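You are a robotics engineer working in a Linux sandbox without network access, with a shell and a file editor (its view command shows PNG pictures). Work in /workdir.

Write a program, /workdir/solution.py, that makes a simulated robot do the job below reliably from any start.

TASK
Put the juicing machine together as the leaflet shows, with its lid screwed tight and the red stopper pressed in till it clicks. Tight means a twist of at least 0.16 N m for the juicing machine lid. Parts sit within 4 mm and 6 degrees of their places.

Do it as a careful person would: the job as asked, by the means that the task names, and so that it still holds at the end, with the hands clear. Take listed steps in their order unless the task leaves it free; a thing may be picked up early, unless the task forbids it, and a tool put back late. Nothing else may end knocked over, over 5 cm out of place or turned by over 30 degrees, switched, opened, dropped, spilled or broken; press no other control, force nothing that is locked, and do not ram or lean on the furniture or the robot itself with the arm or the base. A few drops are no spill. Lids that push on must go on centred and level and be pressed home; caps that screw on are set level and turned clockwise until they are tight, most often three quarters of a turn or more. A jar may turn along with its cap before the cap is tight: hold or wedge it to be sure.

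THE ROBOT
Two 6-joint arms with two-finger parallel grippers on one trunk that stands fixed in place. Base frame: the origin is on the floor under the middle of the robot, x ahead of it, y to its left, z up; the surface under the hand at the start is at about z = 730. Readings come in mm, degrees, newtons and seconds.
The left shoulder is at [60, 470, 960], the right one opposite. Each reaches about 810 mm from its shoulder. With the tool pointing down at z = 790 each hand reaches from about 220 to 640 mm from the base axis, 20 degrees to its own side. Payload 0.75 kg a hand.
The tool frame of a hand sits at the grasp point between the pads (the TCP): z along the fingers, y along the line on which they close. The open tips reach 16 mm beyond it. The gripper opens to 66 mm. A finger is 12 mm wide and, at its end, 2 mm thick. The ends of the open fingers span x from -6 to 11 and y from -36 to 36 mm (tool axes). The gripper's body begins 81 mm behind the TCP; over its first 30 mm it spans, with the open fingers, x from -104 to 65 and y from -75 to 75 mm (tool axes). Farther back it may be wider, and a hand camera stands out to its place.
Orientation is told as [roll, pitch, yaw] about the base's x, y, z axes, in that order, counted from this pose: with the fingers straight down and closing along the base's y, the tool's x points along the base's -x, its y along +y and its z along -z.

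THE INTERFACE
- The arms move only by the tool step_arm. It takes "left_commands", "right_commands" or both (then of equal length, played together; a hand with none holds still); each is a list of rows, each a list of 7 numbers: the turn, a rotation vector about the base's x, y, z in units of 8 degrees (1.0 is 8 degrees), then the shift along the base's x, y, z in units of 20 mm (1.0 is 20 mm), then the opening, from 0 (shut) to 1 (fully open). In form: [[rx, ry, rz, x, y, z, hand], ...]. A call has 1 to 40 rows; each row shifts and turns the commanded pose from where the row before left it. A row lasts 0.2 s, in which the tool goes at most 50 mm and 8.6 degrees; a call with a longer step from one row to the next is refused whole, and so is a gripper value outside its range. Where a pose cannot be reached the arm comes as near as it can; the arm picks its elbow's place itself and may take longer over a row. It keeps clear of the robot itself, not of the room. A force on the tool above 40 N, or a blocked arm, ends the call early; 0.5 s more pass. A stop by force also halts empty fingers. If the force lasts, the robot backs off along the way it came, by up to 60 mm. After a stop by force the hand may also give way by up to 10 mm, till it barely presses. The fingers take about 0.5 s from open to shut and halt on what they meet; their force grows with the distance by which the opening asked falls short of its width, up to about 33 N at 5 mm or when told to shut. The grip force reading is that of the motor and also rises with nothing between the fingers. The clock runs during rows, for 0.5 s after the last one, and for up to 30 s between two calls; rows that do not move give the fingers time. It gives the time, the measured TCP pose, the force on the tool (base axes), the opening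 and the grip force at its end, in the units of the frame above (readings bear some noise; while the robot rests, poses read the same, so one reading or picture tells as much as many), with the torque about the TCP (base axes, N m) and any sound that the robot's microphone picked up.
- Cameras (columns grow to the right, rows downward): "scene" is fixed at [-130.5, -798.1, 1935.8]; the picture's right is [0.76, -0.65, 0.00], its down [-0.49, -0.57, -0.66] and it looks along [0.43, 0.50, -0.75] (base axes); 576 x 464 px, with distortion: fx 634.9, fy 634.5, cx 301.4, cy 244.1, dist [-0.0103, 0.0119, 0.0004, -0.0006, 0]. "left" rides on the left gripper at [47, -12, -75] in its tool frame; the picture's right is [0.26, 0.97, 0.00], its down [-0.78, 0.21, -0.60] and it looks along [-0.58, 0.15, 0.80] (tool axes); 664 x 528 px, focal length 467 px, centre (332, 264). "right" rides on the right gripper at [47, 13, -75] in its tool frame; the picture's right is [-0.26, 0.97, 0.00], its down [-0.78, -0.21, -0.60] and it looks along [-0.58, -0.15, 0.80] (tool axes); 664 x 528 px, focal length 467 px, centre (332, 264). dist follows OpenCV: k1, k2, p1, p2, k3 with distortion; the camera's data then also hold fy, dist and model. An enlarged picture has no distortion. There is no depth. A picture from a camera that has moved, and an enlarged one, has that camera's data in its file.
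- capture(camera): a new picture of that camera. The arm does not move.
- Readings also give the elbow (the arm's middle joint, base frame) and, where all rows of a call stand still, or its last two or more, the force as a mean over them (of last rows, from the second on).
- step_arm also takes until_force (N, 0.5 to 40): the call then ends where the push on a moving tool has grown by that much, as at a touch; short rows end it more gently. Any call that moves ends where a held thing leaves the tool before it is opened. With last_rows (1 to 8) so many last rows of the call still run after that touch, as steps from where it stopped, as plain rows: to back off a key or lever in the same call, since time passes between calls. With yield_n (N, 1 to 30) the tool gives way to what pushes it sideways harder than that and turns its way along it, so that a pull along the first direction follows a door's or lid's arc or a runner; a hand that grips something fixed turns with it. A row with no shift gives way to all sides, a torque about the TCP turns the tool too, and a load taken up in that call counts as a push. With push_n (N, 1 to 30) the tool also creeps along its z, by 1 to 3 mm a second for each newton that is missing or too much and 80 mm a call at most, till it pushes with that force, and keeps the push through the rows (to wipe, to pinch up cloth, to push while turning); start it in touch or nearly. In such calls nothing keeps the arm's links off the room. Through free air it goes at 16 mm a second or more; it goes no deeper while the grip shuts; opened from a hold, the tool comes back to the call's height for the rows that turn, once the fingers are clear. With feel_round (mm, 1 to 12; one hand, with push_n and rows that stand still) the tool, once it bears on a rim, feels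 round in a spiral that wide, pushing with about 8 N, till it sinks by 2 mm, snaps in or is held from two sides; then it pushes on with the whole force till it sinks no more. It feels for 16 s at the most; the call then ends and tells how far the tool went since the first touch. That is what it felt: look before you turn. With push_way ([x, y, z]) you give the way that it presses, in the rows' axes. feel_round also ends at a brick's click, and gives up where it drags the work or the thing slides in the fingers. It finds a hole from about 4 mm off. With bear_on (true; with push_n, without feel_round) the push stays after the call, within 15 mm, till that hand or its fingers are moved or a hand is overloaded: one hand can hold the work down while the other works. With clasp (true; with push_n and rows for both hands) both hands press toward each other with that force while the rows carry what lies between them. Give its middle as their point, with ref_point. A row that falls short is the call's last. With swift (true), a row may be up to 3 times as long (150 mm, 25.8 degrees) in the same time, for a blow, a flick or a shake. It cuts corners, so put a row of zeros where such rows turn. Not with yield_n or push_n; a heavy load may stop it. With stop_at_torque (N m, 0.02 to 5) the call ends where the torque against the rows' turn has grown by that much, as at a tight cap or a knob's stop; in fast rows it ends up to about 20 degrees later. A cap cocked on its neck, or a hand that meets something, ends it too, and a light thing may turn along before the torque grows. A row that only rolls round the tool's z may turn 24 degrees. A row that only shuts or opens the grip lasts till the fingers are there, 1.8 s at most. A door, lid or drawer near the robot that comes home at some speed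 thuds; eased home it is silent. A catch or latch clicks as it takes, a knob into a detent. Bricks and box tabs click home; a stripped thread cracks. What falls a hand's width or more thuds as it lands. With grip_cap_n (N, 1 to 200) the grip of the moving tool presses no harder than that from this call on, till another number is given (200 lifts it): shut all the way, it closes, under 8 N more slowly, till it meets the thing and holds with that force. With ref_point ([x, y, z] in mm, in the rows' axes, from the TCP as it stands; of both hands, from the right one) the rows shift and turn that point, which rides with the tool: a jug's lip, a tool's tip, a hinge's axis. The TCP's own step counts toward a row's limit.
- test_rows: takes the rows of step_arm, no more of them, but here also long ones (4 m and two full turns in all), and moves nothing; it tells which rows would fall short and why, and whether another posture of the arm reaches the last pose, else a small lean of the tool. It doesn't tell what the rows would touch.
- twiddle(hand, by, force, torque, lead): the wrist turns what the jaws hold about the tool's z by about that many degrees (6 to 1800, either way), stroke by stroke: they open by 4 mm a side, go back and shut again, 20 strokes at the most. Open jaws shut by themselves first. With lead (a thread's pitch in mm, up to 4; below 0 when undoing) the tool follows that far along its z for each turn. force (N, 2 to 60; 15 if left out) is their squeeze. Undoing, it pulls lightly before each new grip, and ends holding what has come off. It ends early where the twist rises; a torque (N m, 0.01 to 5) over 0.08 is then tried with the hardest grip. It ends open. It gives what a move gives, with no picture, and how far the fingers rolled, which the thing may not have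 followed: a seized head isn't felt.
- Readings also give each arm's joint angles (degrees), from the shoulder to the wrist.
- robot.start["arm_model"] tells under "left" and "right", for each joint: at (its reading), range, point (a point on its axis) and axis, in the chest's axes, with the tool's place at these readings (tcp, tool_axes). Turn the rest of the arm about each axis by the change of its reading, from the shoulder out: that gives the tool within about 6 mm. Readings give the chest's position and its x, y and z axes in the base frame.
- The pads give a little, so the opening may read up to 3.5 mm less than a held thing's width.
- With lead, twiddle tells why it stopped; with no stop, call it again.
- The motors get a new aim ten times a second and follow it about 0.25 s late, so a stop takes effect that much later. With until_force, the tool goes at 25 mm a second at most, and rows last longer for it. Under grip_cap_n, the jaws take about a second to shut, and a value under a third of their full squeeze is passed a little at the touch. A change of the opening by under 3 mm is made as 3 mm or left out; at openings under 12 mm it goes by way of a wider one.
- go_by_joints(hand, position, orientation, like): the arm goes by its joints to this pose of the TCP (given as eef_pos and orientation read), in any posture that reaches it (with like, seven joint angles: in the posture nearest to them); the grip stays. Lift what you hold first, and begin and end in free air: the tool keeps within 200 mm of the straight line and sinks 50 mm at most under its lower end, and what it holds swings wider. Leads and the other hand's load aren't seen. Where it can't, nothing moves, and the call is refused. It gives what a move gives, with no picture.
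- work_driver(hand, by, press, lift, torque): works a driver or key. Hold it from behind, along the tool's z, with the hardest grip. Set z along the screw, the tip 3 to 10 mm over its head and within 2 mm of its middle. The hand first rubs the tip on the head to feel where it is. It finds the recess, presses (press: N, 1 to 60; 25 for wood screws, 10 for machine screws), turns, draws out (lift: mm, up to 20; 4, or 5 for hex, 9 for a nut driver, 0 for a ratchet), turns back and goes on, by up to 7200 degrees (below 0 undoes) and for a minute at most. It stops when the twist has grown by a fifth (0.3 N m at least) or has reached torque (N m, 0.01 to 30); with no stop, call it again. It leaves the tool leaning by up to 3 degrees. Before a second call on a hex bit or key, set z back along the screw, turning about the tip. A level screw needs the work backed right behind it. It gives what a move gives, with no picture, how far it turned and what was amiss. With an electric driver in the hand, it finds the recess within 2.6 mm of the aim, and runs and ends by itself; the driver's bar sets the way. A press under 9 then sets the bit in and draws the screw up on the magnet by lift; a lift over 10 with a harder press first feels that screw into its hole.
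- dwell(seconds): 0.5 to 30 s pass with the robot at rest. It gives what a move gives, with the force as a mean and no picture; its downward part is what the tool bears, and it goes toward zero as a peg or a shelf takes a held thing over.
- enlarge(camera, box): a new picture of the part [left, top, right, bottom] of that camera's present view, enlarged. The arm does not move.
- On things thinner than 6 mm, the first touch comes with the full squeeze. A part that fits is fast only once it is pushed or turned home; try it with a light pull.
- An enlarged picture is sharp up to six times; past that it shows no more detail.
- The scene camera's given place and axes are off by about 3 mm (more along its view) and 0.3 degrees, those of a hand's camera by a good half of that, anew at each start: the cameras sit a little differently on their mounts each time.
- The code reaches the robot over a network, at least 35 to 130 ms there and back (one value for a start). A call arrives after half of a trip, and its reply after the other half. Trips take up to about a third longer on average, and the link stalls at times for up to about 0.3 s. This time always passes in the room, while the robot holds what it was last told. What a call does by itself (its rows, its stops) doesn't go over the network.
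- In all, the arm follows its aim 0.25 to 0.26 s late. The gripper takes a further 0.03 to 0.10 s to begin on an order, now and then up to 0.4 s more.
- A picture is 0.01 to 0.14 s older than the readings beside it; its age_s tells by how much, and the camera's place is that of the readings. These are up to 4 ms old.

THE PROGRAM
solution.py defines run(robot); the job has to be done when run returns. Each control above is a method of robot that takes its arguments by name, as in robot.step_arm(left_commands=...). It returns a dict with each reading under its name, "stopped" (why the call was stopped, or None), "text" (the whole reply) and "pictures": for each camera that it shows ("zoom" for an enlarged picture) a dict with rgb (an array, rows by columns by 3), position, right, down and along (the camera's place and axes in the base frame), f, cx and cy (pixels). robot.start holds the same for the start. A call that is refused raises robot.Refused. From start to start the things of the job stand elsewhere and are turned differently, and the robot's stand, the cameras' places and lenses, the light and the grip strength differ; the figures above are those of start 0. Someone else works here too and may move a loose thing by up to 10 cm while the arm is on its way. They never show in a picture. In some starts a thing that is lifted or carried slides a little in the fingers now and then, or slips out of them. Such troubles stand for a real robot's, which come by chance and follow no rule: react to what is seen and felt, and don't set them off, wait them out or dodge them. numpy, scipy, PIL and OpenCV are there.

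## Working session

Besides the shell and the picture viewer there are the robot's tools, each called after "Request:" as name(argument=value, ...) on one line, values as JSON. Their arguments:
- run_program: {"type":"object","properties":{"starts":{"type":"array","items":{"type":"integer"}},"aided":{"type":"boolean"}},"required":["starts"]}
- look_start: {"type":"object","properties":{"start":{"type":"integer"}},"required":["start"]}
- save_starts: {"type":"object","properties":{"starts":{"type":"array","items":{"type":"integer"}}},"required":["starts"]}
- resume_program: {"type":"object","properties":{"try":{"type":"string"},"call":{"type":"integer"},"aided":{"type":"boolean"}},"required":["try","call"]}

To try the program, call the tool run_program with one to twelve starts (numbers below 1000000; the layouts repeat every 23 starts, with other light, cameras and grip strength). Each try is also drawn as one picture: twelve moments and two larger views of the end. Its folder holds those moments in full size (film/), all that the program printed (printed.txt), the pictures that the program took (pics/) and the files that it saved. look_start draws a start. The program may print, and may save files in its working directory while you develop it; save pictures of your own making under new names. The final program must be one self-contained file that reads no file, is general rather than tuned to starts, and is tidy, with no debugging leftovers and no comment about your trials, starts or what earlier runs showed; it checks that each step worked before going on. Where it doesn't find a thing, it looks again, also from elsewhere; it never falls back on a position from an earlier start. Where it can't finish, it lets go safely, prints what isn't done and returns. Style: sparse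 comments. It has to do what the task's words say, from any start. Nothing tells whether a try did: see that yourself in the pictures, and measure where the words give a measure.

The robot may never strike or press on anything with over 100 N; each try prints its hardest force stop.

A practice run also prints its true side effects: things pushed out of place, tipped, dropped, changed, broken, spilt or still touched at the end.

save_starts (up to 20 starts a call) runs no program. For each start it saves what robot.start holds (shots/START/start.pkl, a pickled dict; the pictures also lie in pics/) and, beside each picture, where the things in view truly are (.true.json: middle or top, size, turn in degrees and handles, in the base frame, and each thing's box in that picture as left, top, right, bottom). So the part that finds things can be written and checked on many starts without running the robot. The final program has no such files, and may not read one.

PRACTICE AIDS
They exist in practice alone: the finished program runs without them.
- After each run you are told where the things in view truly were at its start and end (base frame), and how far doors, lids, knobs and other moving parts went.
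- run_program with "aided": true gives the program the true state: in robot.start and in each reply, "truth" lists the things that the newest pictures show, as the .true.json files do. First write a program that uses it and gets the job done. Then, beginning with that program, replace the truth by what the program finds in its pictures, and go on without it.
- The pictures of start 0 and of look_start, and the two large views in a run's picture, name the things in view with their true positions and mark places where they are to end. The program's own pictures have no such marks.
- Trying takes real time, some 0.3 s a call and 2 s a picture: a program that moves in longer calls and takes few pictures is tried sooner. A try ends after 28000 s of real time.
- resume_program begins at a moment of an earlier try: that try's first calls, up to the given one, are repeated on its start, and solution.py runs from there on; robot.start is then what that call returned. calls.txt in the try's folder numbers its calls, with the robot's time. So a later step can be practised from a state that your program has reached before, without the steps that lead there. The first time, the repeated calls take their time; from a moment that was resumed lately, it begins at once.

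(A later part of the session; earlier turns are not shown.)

```bash
cd /workdir; python3 dev/build.py; cat dev/build.py; cat dev/p1_geometry.py dev/p3_vision.py
```

```text
import glob
parts=[open(f).read().strip('\n') for f in sorted(glob.glob('/workdir/dev/p[0-9]_*.py'))]
open('/workdir/solution.py','w').write('\n\n\n'.join(parts)+'\n')
"""Assembles the juicing machine in the order of its leaflet.

Every part is a known shape whose edges are fitted to the pictures. One Kalman filter holds the
poses of all parts together with the errors of the two arms and of the cameras, so that each
picture, from whichever camera, tells where the hands and the parts really are.
Lengths are in mm; angles are in degrees, except in twists, which turn by radians.
"""
from itertools import product

import cv2
import numpy as np
from scipy.sparse.csgraph import dijkstra
from scipy.spatial import ConvexHull, cKDTree
from scipy.spatial.transform import Rotation

TABLE, TRAY = 730.0, 735.0
UP = np.array([0.0, 0.0, 1.0])
DOWN_POSE = np.diag([-1.0, 1.0, -1.0])
DEG = np.pi / 180


# ---------------------------------------------------------------- geometry

def turn(vector):
    return Rotation.from_rotvec(vector).as_matrix()


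def about(axis, angle):
    i, j = {"x": (1, 2), "y": (2, 0), "z": (0, 1)}[axis]
    cos, sin = np.cos(np.multiply(angle, DEG)), np.sin(np.multiply(angle, DEG))
    axes = np.tile(np.eye(3), np.shape(angle) + (1, 1))
    axes[..., i, i], axes[..., i, j], axes[..., j, i], axes[..., j, j] = cos, -sin, sin, cos
    return axes


def frame(point=(0, 0, 0), axes=np.eye(3)):
    pose = np.tile(np.eye(4), np.broadcast_shapes(np.shape(point)[:-1], np.shape(axes)[:-2]) + (1, 1))
    pose[..., :3, :3], pose[..., :3, 3] = axes, point
    return pose


def spun(angle):
    return frame(axes=about("z", angle))


def inverse(pose):
    return np.linalg.inv(pose)


def carry(pose, points):
    return np.asarray(points, float) @ pose[:3, :3].T + pose[:3, 3]


def carry_all(poses, points):
    return points @ poses[:, :3, :3].transpose(0, 2, 1) + poses[:, None, :3, 3]


def twisted(pose, twist):
    """The pose shifted by twist[:3] and turned about its own origin by twist[3:]."""
    return frame(pose[:3, 3] + twist[:3], turn(twist[3:]) @ pose[:3, :3])


def twist_between(start, end):
    spin = Rotation.from_matrix(end[:3, :3] @ start[:3, :3].T).as_rotvec()
    return np.r_[end[:3, 3] - start[:3, 3], spin]


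def shifted(pose, by):
    return frame(pose[..., :3, 3] + by, pose[..., :3, :3])


def norm(vector):
    return float(np.linalg.norm(vector))


def unit(vector):
    return np.asarray(vector, float) / max(norm(vector), 1e-9)


def bearing(vector):
    return float(np.arctan2(vector[1], vector[0]) / DEG)


def wrapped(angle):
    return (angle + 180) % 360 - 180


def tilt_of(pose):
    return float(np.arccos(np.clip(pose[2, 2], -1, 1)) / DEG)


def levelled(pose):
    axis = np.cross(pose[:3, 2], UP)
    return twisted(pose, np.r_[0, 0, 0, unit(axis) * tilt_of(pose) * DEG])


def polar(radius, angle, z=0.0):
    return np.array([radius * np.cos(angle * DEG), radius * np.sin(angle * DEG), z])


def lever(offset):
    """Carries a twist over to a point that lies at this offset from its centre."""
    x, y, z = offset
    matrix = np.eye(6)
    matrix[:3, 3:] = [[0, z, -y], [-z, 0, x], [y, -x, 0]]
    return matrix


def both(axes):
    return np.kron(np.eye(2), axes)


def spread(mm, degrees):
    return np.r_[np.ones(3) * mm, np.ones(3) * np.multiply(degrees, DEG)]


class Lathe:
    """A surface of revolution about an upright axis, given by its (radius, height) profile."""

    def __init__(self, profile, at=(0, 0), opaque=True):
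        self.profile = np.array(profile, float)
        self.at = np.r_[at[:2], 0.0]
        self.opaque = opaque

    def hides(self, eye, rays, ends):
        eye = eye - self.at
        (r0, z0), (r1, z1) = self.profile[:-1].T, self.profile[1:].T
        z1 = np.where(abs(z1 - z0) < 0.02, z0 + 0.02, z1)
        slope = (r1 - r0) / (z1 - z0)
        start, rate = r0 + slope * (eye[2] - z0), slope * rays[:, 2:]
        a = (rays[:, :2] ** 2).sum(1)[:, None] - rate ** 2
        b = (rays[:, :2] @ eye[:2])[:, None] - start * rate
        square = b * b - a * (eye[:2] @ eye[:2] - start ** 2)
        root, a = np.sqrt(np.maximum(square, 0)), np.where(abs(a) < 1e-9, 1e-9, a)
        hit = np.zeros(len(rays), bool)
        for t in ((-b - root) / a, (-b + root) / a):
            z = eye[2] + t * rays[:, 2:]
            hit |= ((square > 0) & (t > 0) & (t < ends[:, None]) & ((z - z0) * (z - z1) <= 0)).any(1)
        return hit

    def skin(self, step):
        points = []
        for start, end in zip(self.profile[:-1], self.profile[1:]):
            for radius, z in np.linspace(start, end, int(norm(end - start) / step) + 2):
                angle = np.linspace(0, 2 * np.pi, int(2 * np.pi * radius / step) + 1, endpoint=False)
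                points.append(np.stack([radius * np.cos(angle), radius * np.sin(angle), z + 0 * angle], 1))
        return np.concatenate(points) + self.at

    def corners(self):
        return np.array([polar(r, a, z) + self.at for r, z in self.profile for a in range(0, 360, 30)])


class Hull:
    """A convex solid."""

    def __init__(self, points, margin=0.0):
        self.points = np.array(points, float)
        self.planes = np.unique(ConvexHull(self.points).equations.round(5), axis=0)
        self.margin = margin
        self.opaque = True

    def hides(self, eye, rays, ends):
        height = self.planes[:, :3] @ eye + self.planes[:, 3] - self.margin
        rate = rays @ self.planes[:, :3].T
        t = -height / np.where(abs(rate) < 1e-9, 1e-9, rate)
        enter = np.where(rate <= -1e-9, t, -np.inf).max(1)
        leave = np.where(rate > -1e-9, t, np.inf).min(1)
        return (enter < np.minimum(leave, ends)) & (enter > 0)

    def skin(self, step):
        points = []
        for corners in self.points[ConvexHull(self.points).simplices]:
            n = int(np.linalg.norm(corners - np.roll(corners, 1, 0), axis=1).max() / step) + 1
            points.append(np.array([(i, j, n - i - j) for i in range(n + 1) for j in range(n + 1 - i)]) / n @ corners)
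        return np.concatenate(points)

    def corners(self):
        return self.points


def box(xs, ys, zs, angle=0.0):
    return np.array([[x, y, z] for x in xs for y in ys for z in zs], float) @ about("z", angle).T


def box_edges(xs, ys, zs, angle=0.0):
    points = box(xs, ys, zs, angle)
    pairs = [(0, 4), (1, 5), (2, 6), (3, 7), (4, 5), (6, 7), (4, 6), (5, 7)]
    return [points[list(pair)] for pair in pairs]


class Shape:
    """Solids, and the edges that show in pictures: rings, straight lines and outlines of cones.

    A ring is (radius, height[, x, y[, from angle, to angle]]), a cone (r0, z0, r1, z1[, x, y]).
    The contrast is below one for clear and glossy things, whose edges show only in part.
    """

    def __init__(self, solids, rings=(), cones=(), lines=(), contrast=1.0):
        self.solids, self.contrast = solids, contrast
        self.rings = [tuple(ring) + (0, 0, 0, 360)[len(ring) - 2:] for ring in rings]
        self.cones = [tuple(cone) + (0, 0)[len(cone) - 4:] for cone in cones]
        self.lines = [np.array(line[i:i + 2], float) for line in lines for i in range(len(line) - 1)]
        self.corners = np.concatenate([solid.corners() for solid in solids])
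        self.middle = (self.corners.min(0) + self.corners.max(0)) / 2
        self.size = np.linalg.norm(self.corners - self.middle, axis=1).max()
        self.height = self.corners[:, 2].max()
        self.radius = np.hypot(*self.corners[:, :2].T).max()
        self.skins = {}

    def edges(self, eye, step):
        """Points about one step apart on all edges seen from the eye, with tangents and edge numbers."""
        pieces = []
        for radius, z, x, y, first, last in self.rings:
            count = max(int((last - first) * DEG * radius / step), int((last - first) / 24), 2)
            angle = (first + (np.arange(count) + 0.5) / count * (last - first)) * DEG
            cos, sin = np.cos(angle), np.sin(angle)
            pieces.append((np.stack([x + radius * cos, y + radius * sin, z + 0 * cos], 1),
                           np.stack([-sin, cos, 0 * cos], 1)))
        lines = list(self.lines)
        for r0, z0, r1, z1, x, y in self.cones:
            away = eye[:2] - (x, y)
            ratio = (r0 + (r1 - r0) / (z1 - z0) * (eye[2] - z0)) / max(norm(away), 1e-6)
            for side in (-1, 1):
                angle = bearing(away) + side * np.arccos(np.clip(ratio, -1, 1)) / DEG
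                ends = np.array([polar(r0, angle, z0), polar(r1, angle, z1)]) + (x, y, 0)
                lines.append(ends if abs(ratio) < 0.97 else ends[[0, 0]])
        for start, end in lines:
            count = int(norm(end - start) / step)
            along = (np.arange(count)[:, None] + 0.5) / max(count, 1)
            pieces.append((start + along * (end - start), np.tile(unit(end - start), (count, 1))))
        numbers = np.concatenate([np.full(len(piece[0]), i) for i, piece in enumerate(pieces)])
        return np.concatenate([p[0] for p in pieces]), np.concatenate([p[1] for p in pieces]), numbers

    def hides(self, pose, eye, points, slack=2.5):
        """Which of the points this shape hides from the eye."""
        back = inverse(pose)
        eye = carry(back, eye)
        rays = carry(back, points) - eye
        length = np.linalg.norm(rays, axis=1)
        along = np.clip(rays @ (self.middle - eye) / length ** 2, 0, 1)
        near = np.linalg.norm(eye + along[:, None] * rays - self.middle, axis=1) < self.size + 5
        hidden = np.zeros(len(points), bool)
        if near.any():
            for solid in self.solids:
                if solid.opaque:
                    hidden[near] |= solid.hides(eye, rays[near], 1 - slack / length[near])
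        return hidden

    def skin(self, step):
        """Points about one step apart all over the surface."""
        if step not in self.skins:
            points = np.concatenate([solid.skin(step) for solid in self.solids])
            self.skins[step] = points[np.unique(np.round(points / (0.8 * step)), axis=0, return_index=True)[1]]
        return self.skins[step]
# ---------------------------------------------------------------- pictures

class Picture:
    """A picture with its edge maps. Its pose has x to the right, y down and z along the view."""
    BINS = 8

    def __init__(self, data):
        self.f, self.centre = float(data["f"]), np.array([data["cx"], data["cy"]]) - 0.5
        axes = np.stack([data["right"], data["down"], data["along"]], 1)
        self.pose = frame(data["position"], Rotation.from_matrix(axes).as_matrix())
        self.rgb = np.ascontiguousarray(data["rgb"][..., :3])
        if data.get("dist") is not None:
            lens = np.array([[self.f, 0, self.centre[0]], [0, data.get("fy", self.f), self.centre[1]], [0, 0, 1]])
            plain = np.array([[self.f, 0, self.centre[0]], [0, self.f, self.centre[1]], [0, 0, 1]])
            self.rgb = cv2.undistort(self.rgb, lens, np.array(data["dist"], float), None, plain)
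        self.size = np.array(self.rgb.shape[1::-1])
        level = cv2.GaussianBlur(np.log(self.rgb.astype(np.float32) + 25), (0, 0), 1.0)
        gx, gy = (cv2.Sobel(level, -1, i, 1 - i, scale=1 / 8) for i in (1, 0))
        self.tensor = np.dstack([(gx * gx).sum(2), (gx * gy).sum(2), (gy * gy).sum(2)])
        self.grain = max(float(np.sqrt(np.median(self.tensor[..., 0] + self.tensor[..., 2]))), 0.004)
        self.ridges, self.maps = None, {}

    def project(self, pose, points):
        local = (points - pose[:3, 3]) @ pose[:3, :3]
        depth = np.maximum(local[..., 2], 1e-3)
        return self.centre + self.f * local[..., :2] / depth[..., None], local[..., 2]

    def rays(self, pose, pixels):
        flat = (np.asarray(pixels, float) - self.centre) / self.f
        return np.concatenate([flat, np.ones(flat.shape[:-1] + (1,))], -1) @ pose[:3, :3].T

    def inside(self, pixels, border=4):
        return ((pixels > border) & (pixels < self.size - 1 - border)).all(-1)

    def quality(self, strength):
        over = np.maximum(strength - 1.2 * self.grain, 0)
        return over / (over + 2.0 * self.grain)

    def crossings(self, pixels, normals, reach):
        """Offsets and qualities of the edges that cross each normal."""
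        offsets = np.arange(-reach - 1, reach + 1.1, 1.0)
        along = normals[:, ::-1] * (1, -1)
        tensor = 0
        for slide in (-1.5, 0, 1.5):
            at = ((pixels + slide * along)[:, None] + offsets[:, None] * normals[:, None]).astype(np.float32)
            tensor = tensor + cv2.remap(self.tensor, at[..., 0], at[..., 1], cv2.INTER_LINEAR) / 3
        nx, ny = normals[:, :1], normals[:, 1:]
        across = tensor[..., 0] * nx * nx + 2 * tensor[..., 1] * nx * ny + tensor[..., 2] * ny * ny
        strength = np.sqrt(np.maximum(across - 4 * (tensor[..., 0] + tensor[..., 2] - across), 0))
        before, here, after = strength[:, :-2], strength[:, 1:-1], strength[:, 2:]
        peak = (here >= before) & (here > after)
        fine = (after - before) / np.maximum(4 * here - 2 * before - 2 * after, 1e-9)
        quality = self.quality(here) * peak
        best = np.argsort(-quality, axis=1)[:, :4]
        return np.take_along_axis(offsets[1:-1] + fine * peak, best, 1), np.take_along_axis(quality, best, 1)

    def edge_map(self, blur):
        """For each direction, how near each pixel is to an edge; texture counts for little."""
        if self.ridges is None:
            xx, xy, yy = np.moveaxis(self.tensor, 2, 0)
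            angle = 0.5 * np.arctan2(2 * xy, xx - yy)
            strength = np.sqrt(np.hypot(xx - yy, 2 * xy))
            rows, columns = np.indices(strength.shape, np.float32)
            dx, dy = np.cos(angle), np.sin(angle)
            thin = np.ones(strength.shape, bool)
            for way in (-1, 1):
                thin &= strength >= cv2.remap(strength, columns + way * dx, rows + way * dy, cv2.INTER_LINEAR)
            weight, place = self.quality(strength) * thin, angle / np.pi * self.BINS
            half = self.BINS / 2
            apart = (abs((place - k + half) % self.BINS - half) for k in range(self.BINS))
            self.ridges = [np.uint8(255 * weight * np.clip(1.6 - 1.2 * bins, 0, 1)) for bins in apart]
        if blur not in self.maps:
            maps = np.array([cv2.GaussianBlur(np.float32(ridge), (0, 0), blur) for ridge in self.ridges])
            maps = np.minimum(maps * np.float32(blur * 2.5 / 255), 1)
            maps -= maps.mean(0)
            maps[:, [0, -1]] = maps[:, :, [0, -1]] = 0
            self.maps[blur] = np.int8(np.round(127 * maps))
        return self.maps[blur]

    def match(self, pixels, normals, blur):
        """Edge evidence at the pixels (any leading axes) for edges with these normals."""
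        maps = self.edge_map(blur)
        bins = np.round(np.arctan2(normals[..., 1], normals[..., 0]) / np.pi * self.BINS).astype(np.int32) % self.BINS
        x = np.clip(pixels[..., 0] + 0.5, 0, self.size[0] - 1).astype(np.int32)
        y = np.clip(pixels[..., 1] + 0.5, 0, self.size[1] - 1).astype(np.int32)
        return maps.ravel()[(bins * self.size[1] + y) * self.size[0] + x] / np.float32(127)


class Edges:
    """The visible edge points of some bodies in one picture, and how they move with each body."""

    def __init__(self, picture, eye, bodies, screens, spacing=5.0, border=4):
        rows = []
        for owner, (shape, pose) in enumerate(bodies):
            middle = carry(pose, shape.middle)
            away = norm(middle - eye[:3, 3])
            pixel, depth = picture.project(eye, middle)
            if away > 2 * shape.size and (depth < 0 or not picture.inside(pixel, -2 * picture.f * shape.size / depth)):
                continue
            step = max(spacing * max(away, 100) / picture.f, 0.8)
            points, tangents, numbers = shape.edges(carry(inverse(pose), eye[:3, 3]), step)
            rows.append(np.c_[carry(pose, points), tangents @ pose[:3, :3].T, np.full(len(points), owner), numbers,
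                              np.full(len(points), step), np.tile(pose[:3, 3], (len(points), 1))])
        rows = np.concatenate(rows) if rows else np.zeros((0, 12))
        pixels, depth = picture.project(eye, rows[:, :3])
        rows = rows[(depth > 30) & picture.inside(pixels, border)]
        for shape, pose in screens:
            if len(rows):
                rows = rows[~shape.hides(pose, eye[:3, 3], rows[:, :3])]
        self.points, self.owner, self.number = rows[:, :3], rows[:, 6].astype(int), rows[:, 7].astype(int)
        self.pixels, self.depth = picture.project(eye, self.points)
        flat = (self.pixels - picture.centre) / picture.f
        slope = (eye[:3, :2].T - flat[:, :, None] * eye[:3, 2]) * (picture.f / self.depth)[:, None, None]
        tangents = np.einsum("nij,nj->ni", slope, rows[:, 3:6])
        length = np.linalg.norm(tangents, axis=1) + 1e-9
        self.normals = tangents[:, ::-1] * (1, -1) / length[:, None]
        self.scale = picture.f / self.depth
        self.length = rows[:, 8] * length / self.scale
        self.by_body = np.concatenate([slope, np.cross((self.points - rows[:, 9:])[:, None], slope)], 2)
        self.by_eye = -np.concatenate([slope, np.cross((self.points - eye[:3, 3])[:, None], slope)], 2)


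def search(picture, edges, motion, rng, keep=6):
    """Likely values of unit-normal unknowns that shift the edge points by motion (points, 2, unknowns)."""
    chosen = rng.permutation(len(motion))[:450]
    pixels, normals = edges.pixels[chosen].astype(np.float32), edges.normals[chosen]
    flat = motion[chosen].reshape(2 * len(chosen), -1)
    _, sizes, ways = np.linalg.svd(flat / np.sqrt(len(chosen)), full_matrices=False)
    ways, sizes = ways[sizes > 0.25], sizes[sizes > 0.25]
    if not len(sizes) or sizes[0] < 1.2:
        return [np.zeros(motion.shape[2])]
    shift = (flat @ ways.T).T.astype(np.float32)
    count = 4000 if sizes[0] > 12 else 700
    tries = rng.normal(size=(count, len(sizes))) * np.where(sizes > 0.2 * sizes[0], 1.2, 0.5)
    tries[0] = 0
    for blur in [6, 6, 3, 3, 1.5, 1.5, 1.5][0 if sizes[0] > 12 else 2 if sizes[0] > 4 else 4:]:
        at = pixels + (tries.astype(np.float32) @ shift).reshape(len(tries), -1, 2)
        score = picture.match(at, normals, blur).mean(1) - 0.002 * (tries ** 2).sum(1)
        best = []
        for i in np.argsort(-score)[:300]:
            if all(norm((tries[i] - other) * sizes) > 1.5 * blur for other in best):
                best.append(tries[i])
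                if len(best) == 12:
                    break
        best = np.array(best)
        parents = best[(len(best) * rng.random(600) ** 2).astype(int)]
        tries = np.r_[best, parents + rng.normal(size=parents.shape) * np.minimum(0.45 * blur / sizes, 0.5)]
    return [np.zeros(motion.shape[2])] + list(best[:keep] @ ways)


def settle(picture, edges, motion, start, prior, widths=(2.0, 1.4, 1.0, 0.8), reach=6):
    """Fits the edge points to the picture's edges, from this start, against a unit-normal prior at `prior`.

    Returns the unknowns, their information matrix, each point's support and the fit's merit.
    """
    rate = np.einsum("ni,nik->nk", edges.normals, motion)
    offsets, quality = picture.crossings(edges.pixels + motion @ start, edges.normals, reach)
    offsets = offsets + (rate @ start)[:, None]
    # The points of an edge share the model's error, so a whole edge counts as a few readings at most.
    edge = edges.owner * 100 + edges.number
    stretch = np.maximum(np.bincount(edge, edges.length)[edge] / 3, 15)
    noise = (0.3 ** 2 + (0.3 * edges.scale) ** 2) * np.maximum(stretch / np.maximum(edges.length, 0.05), 1)
    values = start
    for width in np.repeat(widths, 2):
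        width = np.hypot(width, 0.22 * edges.scale)[:, None]
        weights = quality * np.exp(-0.5 * ((offsets - (rate @ values)[:, None]) / width) ** 2)
        share = weights / (weights.sum(1, keepdims=True) + 0.2)
        information = np.eye(len(start)) + rate.T @ (rate * (share.sum(1) / noise)[:, None])
        values = np.linalg.solve(information, prior + rate.T @ ((share * offsets).sum(1) / noise))
    support = weights.max(1)
    merit = (support * np.minimum(edges.length * edges.scale, 8)).sum() / 12 - 0.5 * norm(values - prior) ** 2
    return values, information, support, merit
```

```bash
cd /workdir; cat dev/p4_world.py; cat dev/dryall.sh; timeout 560 bash dev/dryall.sh 2>&1 | cut -c1-160 | head -40
```

```text
# ---------------------------------------------------------------- what is where

UPPER_ARM, FOREARM, WRIST = 305.9, 300.0, 200.0
JOINT_RANGE = np.array([(-170, 170), (-85, 78), (19, 160), (-168, 168), (20, 122), (-171, 171)])
SAG = np.array([0, -0.6, 0.15, 0, -1.0, 0])
FULL_GAP = 66.0
STRAY = spread(1.3, 0.25)
SEEN, FOUND, PLAIN = 0.25, 0.35, 0.5  # shares of a thing's edges that a picture bears out


class Body:
    """A thing or camera with an estimated pose. Its six unknowns are a twist in its parent's axes."""

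    def __init__(self, world, name, shape=None):
        self.name, self.shape = name, shape
        self.unknowns = world.allot(self, 6)
        self.parent = self.local = None
        self.vague = self.fallen = False

    @property
    def pose(self):
        return self.parent.pose @ self.local if self.parent else self.local

    @property
    def place(self):
        return self.pose[:3, 3]

    @property
    def middle(self):
        return carry(self.pose, self.shape.middle)

    @property
    def lying(self):
        return tilt_of(self.pose) > 45

    def slope(self):
        """How the pose in the room moves with the unknowns of the whole world."""
        if not self.parent:
            return self.unknowns
        above = self.parent.pose
        return both(above[:3, :3]) @ self.unknowns + lever(self.place - above[:3, 3]) @ self.parent.slope()

    def absorb(self, change):
        if self.local is not None:
            self.local = twisted(self.local, self.unknowns @ change)


class Arm:
    """An arm whose joints are off their readings by fixed angles, and whose hand strays a little besides.

    Each joint's aim is its reading plus the lag, which friction or a push takes up, plus the sag.
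    """

    def __init__(self, world, name, side):
        self.name, self.side = name, side
        self.shoulder = np.array([60.0, 470.0 * side, 960.0])
        self.unknowns = world.allot(self, 12)
        self.offsets, self.stray, self.lag = np.zeros((3, 6))
        self.sag, self.read, self.pose, self.load = SAG, None, None, None
        self.gap, self.opening = FULL_GAP, 1.0

    def joints(self, poses):
        wrist = poses[..., :3, 3] - WRIST * poses[..., :3, 2] - self.shoulder
        cos = ((wrist ** 2).sum(-1) - UPPER_ARM ** 2 - FOREARM ** 2) / (2 * UPPER_ARM * FOREARM)
        bend = np.arccos(np.clip(cos, -1, 1))
        lift = np.arctan2(np.hypot(wrist[..., 0], wrist[..., 1]), wrist[..., 2]) \
            - np.arctan2(FOREARM * np.sin(bend), UPPER_ARM + FOREARM * np.cos(bend))
        waist = np.arctan2(wrist[..., 1], wrist[..., 0])
        rest = about("y", -(lift + bend) / DEG) @ about("z", -waist / DEG) @ poses[..., :3, :3]
        return np.stack([waist, lift, bend, np.arctan2(rest[..., 1, 2], rest[..., 0, 2]),
                         np.arccos(np.clip(rest[..., 2, 2], -1, 1)),
                         np.arctan2(rest[..., 2, 1], -rest[..., 2, 0])], -1) / DEG

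    def chain(self, joints):
        """The frames after each of the six joints; the last one is the tool's."""
        frames, pose = [], frame(self.shoulder)
        for i, length in enumerate((0, 0, UPPER_ARM, 0, FOREARM, WRIST)):
            pose = pose @ frame((0, 0, length), about("zyyzyz"[i], joints[..., i]))
            frames.append(pose)
        return frames

    def refresh(self):
        self.frames = self.chain(self.joints(self.read) + self.offsets)
        self.pose = twisted(self.frames[5], self.stray)
        self.place = self.pose[:3, 3]

    def reading_for(self, pose):
        return self.chain(self.joints(twisted(pose, -self.stray)) - self.offsets)[5]

    def slack(self, poses):
        """Degrees left to the nearest joint limit; below zero the pose is out of reach."""
        joints = self.joints(poses) - self.offsets
        return np.minimum(joints - JOINT_RANGE[:, 0], JOINT_RANGE[:, 1] - joints).min(-1)

    def jacobian(self):
        axes = np.array([pose[:3, i] for pose, i in zip(self.frames, (2, 1, 1, 2, 1, 2))])
        arms = self.place - np.array([pose[:3, 3] for pose in self.frames])
        return np.r_[np.cross(axes, arms).T, axes.T] * DEG

    def slope(self):
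        return np.c_[self.jacobian(), np.eye(6)] @ self.unknowns

    def absorb(self, change):
        change = self.unknowns @ change
        self.offsets, self.stray = self.offsets + change[:6], self.stray + change[6:]
        self.refresh()

    def solids(self, pose=None):
        pose, frames = (self.pose, self.frames) if pose is None else (pose, self.chain(self.joints(pose)))
        fingers = [(shape, pose @ frame((0, side * self.gap / 2, 0))) for side, shape in FINGERS.items()]
        return fingers + [(PALM, pose), (LINK, frames[3]), (LINK, frames[1])]


class World:
    """The Kalman filter over arms, cameras and things, and the looks that feed it."""
    UNKNOWNS = 2 * 12 + (3 + len(SHAPES) + 1) * 6

    def __init__(self, robot):
        self.robot, self.rng = robot, np.random.default_rng(0)
        self.members, self.used, self.heard, self.seen = [], 0, "", set()
        self.covariance = np.zeros((self.UNKNOWNS, self.UNKNOWNS))
        self.arms = {name: Arm(self, name, side) for name, side in (("left", 1), ("right", -1))}
        self.things = {name: Body(self, name, shape) for name, shape in SHAPES.items() if name != "tray"}
        self.things.update({name: Body(self, name, SHAPES["tray"]) for name in ("left tray", "right tray")})
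        self.cameras = {name: Body(self, name) for name in ("scene", "left", "right")}
        self.lenses = {name: Picture(robot.start["pictures"][name]) for name in self.cameras}
        self.note(robot.start)
        self.put(self.cameras["scene"], self.lenses["scene"].pose, np.r_[3, 3, 6, np.full(3, 0.3 * DEG)])
        for name, arm in self.arms.items():
            self.add_noise(arm.unknowns.T, np.r_[1.2, 1.0, 1.2, 2.6, 2.0, 3.5, STRAY])
            mount = arm.pose @ inverse(arm.read) @ self.lenses[name].pose
            self.put(self.cameras[name], mount, np.r_[1.5, 1.5, 3, np.full(3, 0.17 * DEG)], arm)
        self.mounts = {name: camera.local for name, camera in self.cameras.items()}

    def allot(self, member, count):
        self.members.append(member)
        self.used += count
        return np.eye(self.UNKNOWNS)[self.used - count:self.used]

    def other(self, arm):
        return next(other for other in self.arms.values() if other is not arm)

    def add_noise(self, ways, sigma):
        self.covariance += (ways * sigma) @ (ways * sigma).T

    def absorb(self, change):
        for member in self.members:
            member.absorb(change)

    def note(self, reply):
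        self.heard += str(reply.get("heard", ""))
        for name, arm in self.arms.items():
            if name + "_eef_pos" in reply:
                axes = Rotation.from_euler("xyz", reply[name + "_orientation"], degrees=True).as_matrix()
                arm.gap, arm.force = reply[name + "_finger_gap"], np.array(reply[name + "_force"])
                self.moved(arm, frame(reply[name + "_eef_pos"], axes @ DOWN_POSE))

    def moved(self, arm, read):
        if arm.read is not None:
            way = norm(twist_between(arm.read, read) / spread(200, 50))
            kept = np.exp(-way)
            fading = np.eye(self.UNKNOWNS) - (1 - kept) * arm.unknowns[6:].T @ arm.unknowns[6:]
            self.covariance = fading @ self.covariance @ fading.T
            self.add_noise(arm.unknowns.T, np.r_[np.full(6, 0.03 * np.sqrt(way)), STRAY * np.sqrt(1 - kept ** 2)])
            arm.stray = arm.stray * kept
        arm.read = read
        arm.refresh()

    def put(self, body, pose, sigma, parent=None):
        """Starts the estimate of a body afresh."""
        body.parent, body.local = parent, inverse(parent.pose) @ pose if parent else pose
        others = np.eye(self.UNKNOWNS) - body.unknowns.T @ body.unknowns
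        self.covariance = others @ self.covariance @ others
        self.loosen(body, sigma)

    def loosen(self, body, sigma, pivot=None):
        """Adds doubt in the axes and about the origin of the pivot, a pose in the body's parent."""
        pivot = body.local if pivot is None else pivot
        body.vague = body.vague or max(sigma[:3]) >= 1
        self.add_noise(body.unknowns.T @ lever(body.local[:3, 3] - pivot[:3, 3]) @ both(pivot[:3, :3]), sigma)

    def relative_slope(self, body, other):
        if not other:
            return body.slope()
        return both(other.pose[:3, :3]).T @ (body.slope() - lever(body.place - other.place) @ other.slope())

    def attach(self, body, parent):
        """From now on the body rides with the parent; None is the room."""
        pose, slope = body.pose, self.relative_slope(body, parent)
        change = np.eye(self.UNKNOWNS) + body.unknowns.T @ (slope - body.unknowns)
        self.covariance = change @ self.covariance @ change.T
        body.parent, body.local = parent, inverse(parent.pose) @ pose if parent else pose

    def clicked(self):
        return "click" in self.heard or "snap" in self.heard

    def known(self):
        return [body for body in self.things.values() if body.local is not None]

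    def screens(self):
        return [(body.shape, body.pose) for body in self.known()] + sum((a.solids() for a in self.arms.values()), [])

    def shoot(self, name, point=None, width=None):
        """A new picture; with a point, enlarged until it is that wide there."""
        lens, reply = self.lenses[name], None
        if point is not None:
            pixel, depth = lens.project(self.cameras[name].pose, point)
            half = lens.size / 2 * np.clip(width * lens.f / max(depth, 1) / lens.size[1], 1 / 6, 1)
            if half[0] < 0.4 * lens.size[0]:
                pixel = np.clip(pixel, half, lens.size - half)
                reply = self.robot.enlarge(camera=name, box=[int(v) for v in np.r_[pixel - half, pixel + half]])
        picture = Picture(reply["pictures"]["zoom"] if reply else self.robot.capture(camera=name)["pictures"][name])
        picture.camera = self.cameras[name]
        if name in self.arms:
            self.moved(self.arms[name], picture.pose @ inverse(self.mounts[name]))
        return picture

    def edges(self, picture, bodies):
        edges = Edges(picture, picture.camera.pose, [(body.shape, body.pose) for body in bodies], self.screens())
        motion = edges.by_eye @ picture.camera.slope()
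        for owner, body in enumerate(bodies):
            mine = edges.owner == owner
            motion[mine] += edges.by_body[mine] @ body.slope()
        return edges, motion

    def fit(self, picture, bodies):
        """Updates the filter from the edges of these bodies. Returns the share found for each that should show."""
        edges, motion = self.edges(picture, bodies)
        missed = {body: 0.0 for i, body in enumerate(bodies) if (edges.owner == i).sum() >= 12}
        if not missed:
            return {}
        scale = np.sqrt(np.abs(np.diag(self.covariance))) + 1e-5
        sizes, ways = np.linalg.eigh(self.covariance / np.outer(scale, scale))
        root = scale[:, None] * ways * np.sqrt(np.maximum(sizes, 0))
        flat = motion.reshape(-1, self.UNKNOWNS) @ root
        sizes, ways = np.linalg.eigh(flat.T @ flat)
        root = root @ ways[:, sizes > min(0.01, sizes.max() / 2)]
        motion, zero = motion @ root, np.zeros(root.shape[1])
        fits = sorted((settle(picture, edges, motion, start, zero)
                       for start in search(picture, edges, motion, self.rng)), key=lambda fit: -fit[3])
        values, information, support, merit = fits[0]
        rate = np.einsum("ni,nik->nk", edges.normals, motion) / np.maximum(3, 1.2 * edges.scale)[:, None]
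        rival = max([fit[3] for fit in fits if np.mean((rate @ (fit[0] - values)) ** 2) > 1], default=-9)
        contrast = np.array([body.shape.contrast for body in bodies])
        if (support / contrast[edges.owner]).mean() < 0.2 or merit < 3 or merit - rival < 0.1 * merit + 1:
            return missed
        self.absorb(root @ values)
        for _ in range(4):
            if np.abs(motion @ values).max() < 12:
                break
            edges, motion = self.edges(picture, bodies)
            if len(motion) < 12:
                return missed
            motion, zero = motion @ root, zero - values
            values, information, support, merit = settle(picture, edges, motion, 0 * zero, zero, (3, 2, 1.4, 1, 0.8), 8)
            self.absorb(root @ values)
        self.covariance -= root @ (np.eye(len(values)) - np.linalg.inv(information)) @ root.T
        return {body: support[edges.owner == i].mean() / contrast[i]
                for i, body in enumerate(bodies) if (edges.owner == i).sum() >= 12}

    def look(self, name, point=None, width=None):
        """Takes a picture and fits it: first all well-known things together, then the vague ones singly."""
        self.picture = self.shoot(name, point, width)
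        for body in self.known():
            self.loosen(body, spread(0.04, (0.02, 0.02, 0)))
        vague = sorted((body for body in self.known() if body.vague), key=lambda body: -body.shape.size)
        found = self.fit(self.picture, [body for body in self.known() if not body.vague])
        for body in vague:
            found.update(self.fit(self.picture, [body]))
            body.vague = found.get(body, 0) < SEEN
        self.seen.update(body for body in found if found[body] >= SEEN)
        return found
#!/bin/bash
cd /workdir; export OMP_NUM_THREADS=1 OPENBLAS_NUM_THREADS=1
echo ${@:-$(seq 0 22)} | tr ' ' '\n' | xargs -P2 -I{} sh -c 'python3 dev/dry.py {} 2>&1 | tail -3' | cut -c1-300 | sort -n
0 base [372.  39.] t 616 cpu 26 move seal 484,-332>285,0; move seal 285,0>255,270; pull l a166 s25 dir 165
1 base [379.  22.] t 630 cpu 30 move seal 267,-129>285,0; move seal 285,0>300,330; pull l a175 s35 dir -177
2 base [365.  30.] t 613 cpu 27 move seal 297,-203>285,0; move seal 285,0>405,270; pull l a-172 s15 dir -168
3 base [373. -44.] t 582 cpu 27 pull r a-176 s25 dir 177; r seal 17 @252,-454
4 base [375. -40.] t 594 cpu 28 move seal 260,-98>300,-330; pull r a-163 s45 dir -150
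5 base [374.  43.] t 606 cpu 25 move seal 544,-287>285,0; move seal 285,0>285,315; pull l a178 s15 dir -177
6 base [371. -45.] t 597 cpu 25 pull r a172 s15 dir 174; r seal 18 @228,-327
7 base [375.  39.] t 590 cpu 23 move seal 448,-180>285,0; move seal 285,0>285,315; pull l a178 s15 dir 180
8 base [372. -44.] t 556 cpu 23 pull r a-178 s15 dir 177
9 base [368.  32.] t 614 cpu 24 move seal 271,-305>270,0; move seal 270,0>255,270; pull l a166 s25 dir 147
10 base [370. -44.] t 556 cpu 25 pull r a-178 s15 dir 180
11 base [368.  34.] t 611 cpu 26 move seal 420,-155>285,0; move seal 285,0>405,300; pull l a176 s25 dir 180
12 base [374.  40.] t 599 cpu 23 move seal 271,-120>285,0; move seal 285,0>285,315; pull l a176 s25 dir -177
13 base [373. -45.] t 560 cpu 25 pull r a-178 s15 dir 177
14 base [366. -29.] t 564 cpu 25 pull r a-165 s35 dir -171
15 base [371. -43.] t 577 cpu 24 pull r a-176 s25 dir 180
16 base [386.  48.] t 604 cpu 24 move seal 324,-214>285,0; move seal 285,0>465,285; pull l a-172 s15 dir -165
17 base [377. -46.] t 523 cpu 23 pull r a172 s15 dir 174
18 base [375. -41.] t 657 cpu 34 move seal 290,-153>315,-345; pull r a-173 s45 dir -153; pull r a-105 s0 dir -105
19 base [371. -40.] t 553 cpu 22 pull r a-168 s15 dir -159
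20 base [370. -44.] t 562 cpu 24 pull r a-168 s15 dir -162; r seal 16 @264,-459
21 base [367. -30.] t 603 cpu 25 move sieve 262,-196>255,-270; pull r a-166 s25 dir -168
22 base [366. -32.] t 571 cpu 26 pull r a-175 s35 dir 180
```

```bash
cd /workdir; python3 dev/build.py; python3 -m pyflakes solution.py 2>&1 | head; awk 'length>120' solution.py | wc -l; grep -n "open(\|pickle\|harness\|truth" solution.py; grep -c . solution.py; md5sum solution.py; cp solution.py /tmp/solution_058.py; rm -rf /tmp/dev_058; cp -r dev /tmp/dev_058; df -h /workdir | tail -1
```

```text
python3.13: No module named pyflakes
0
1724
89fcd10474971906b3b7790e567d6a23  solution.py
/dev/vda        252G   18G   64G  22% /
```

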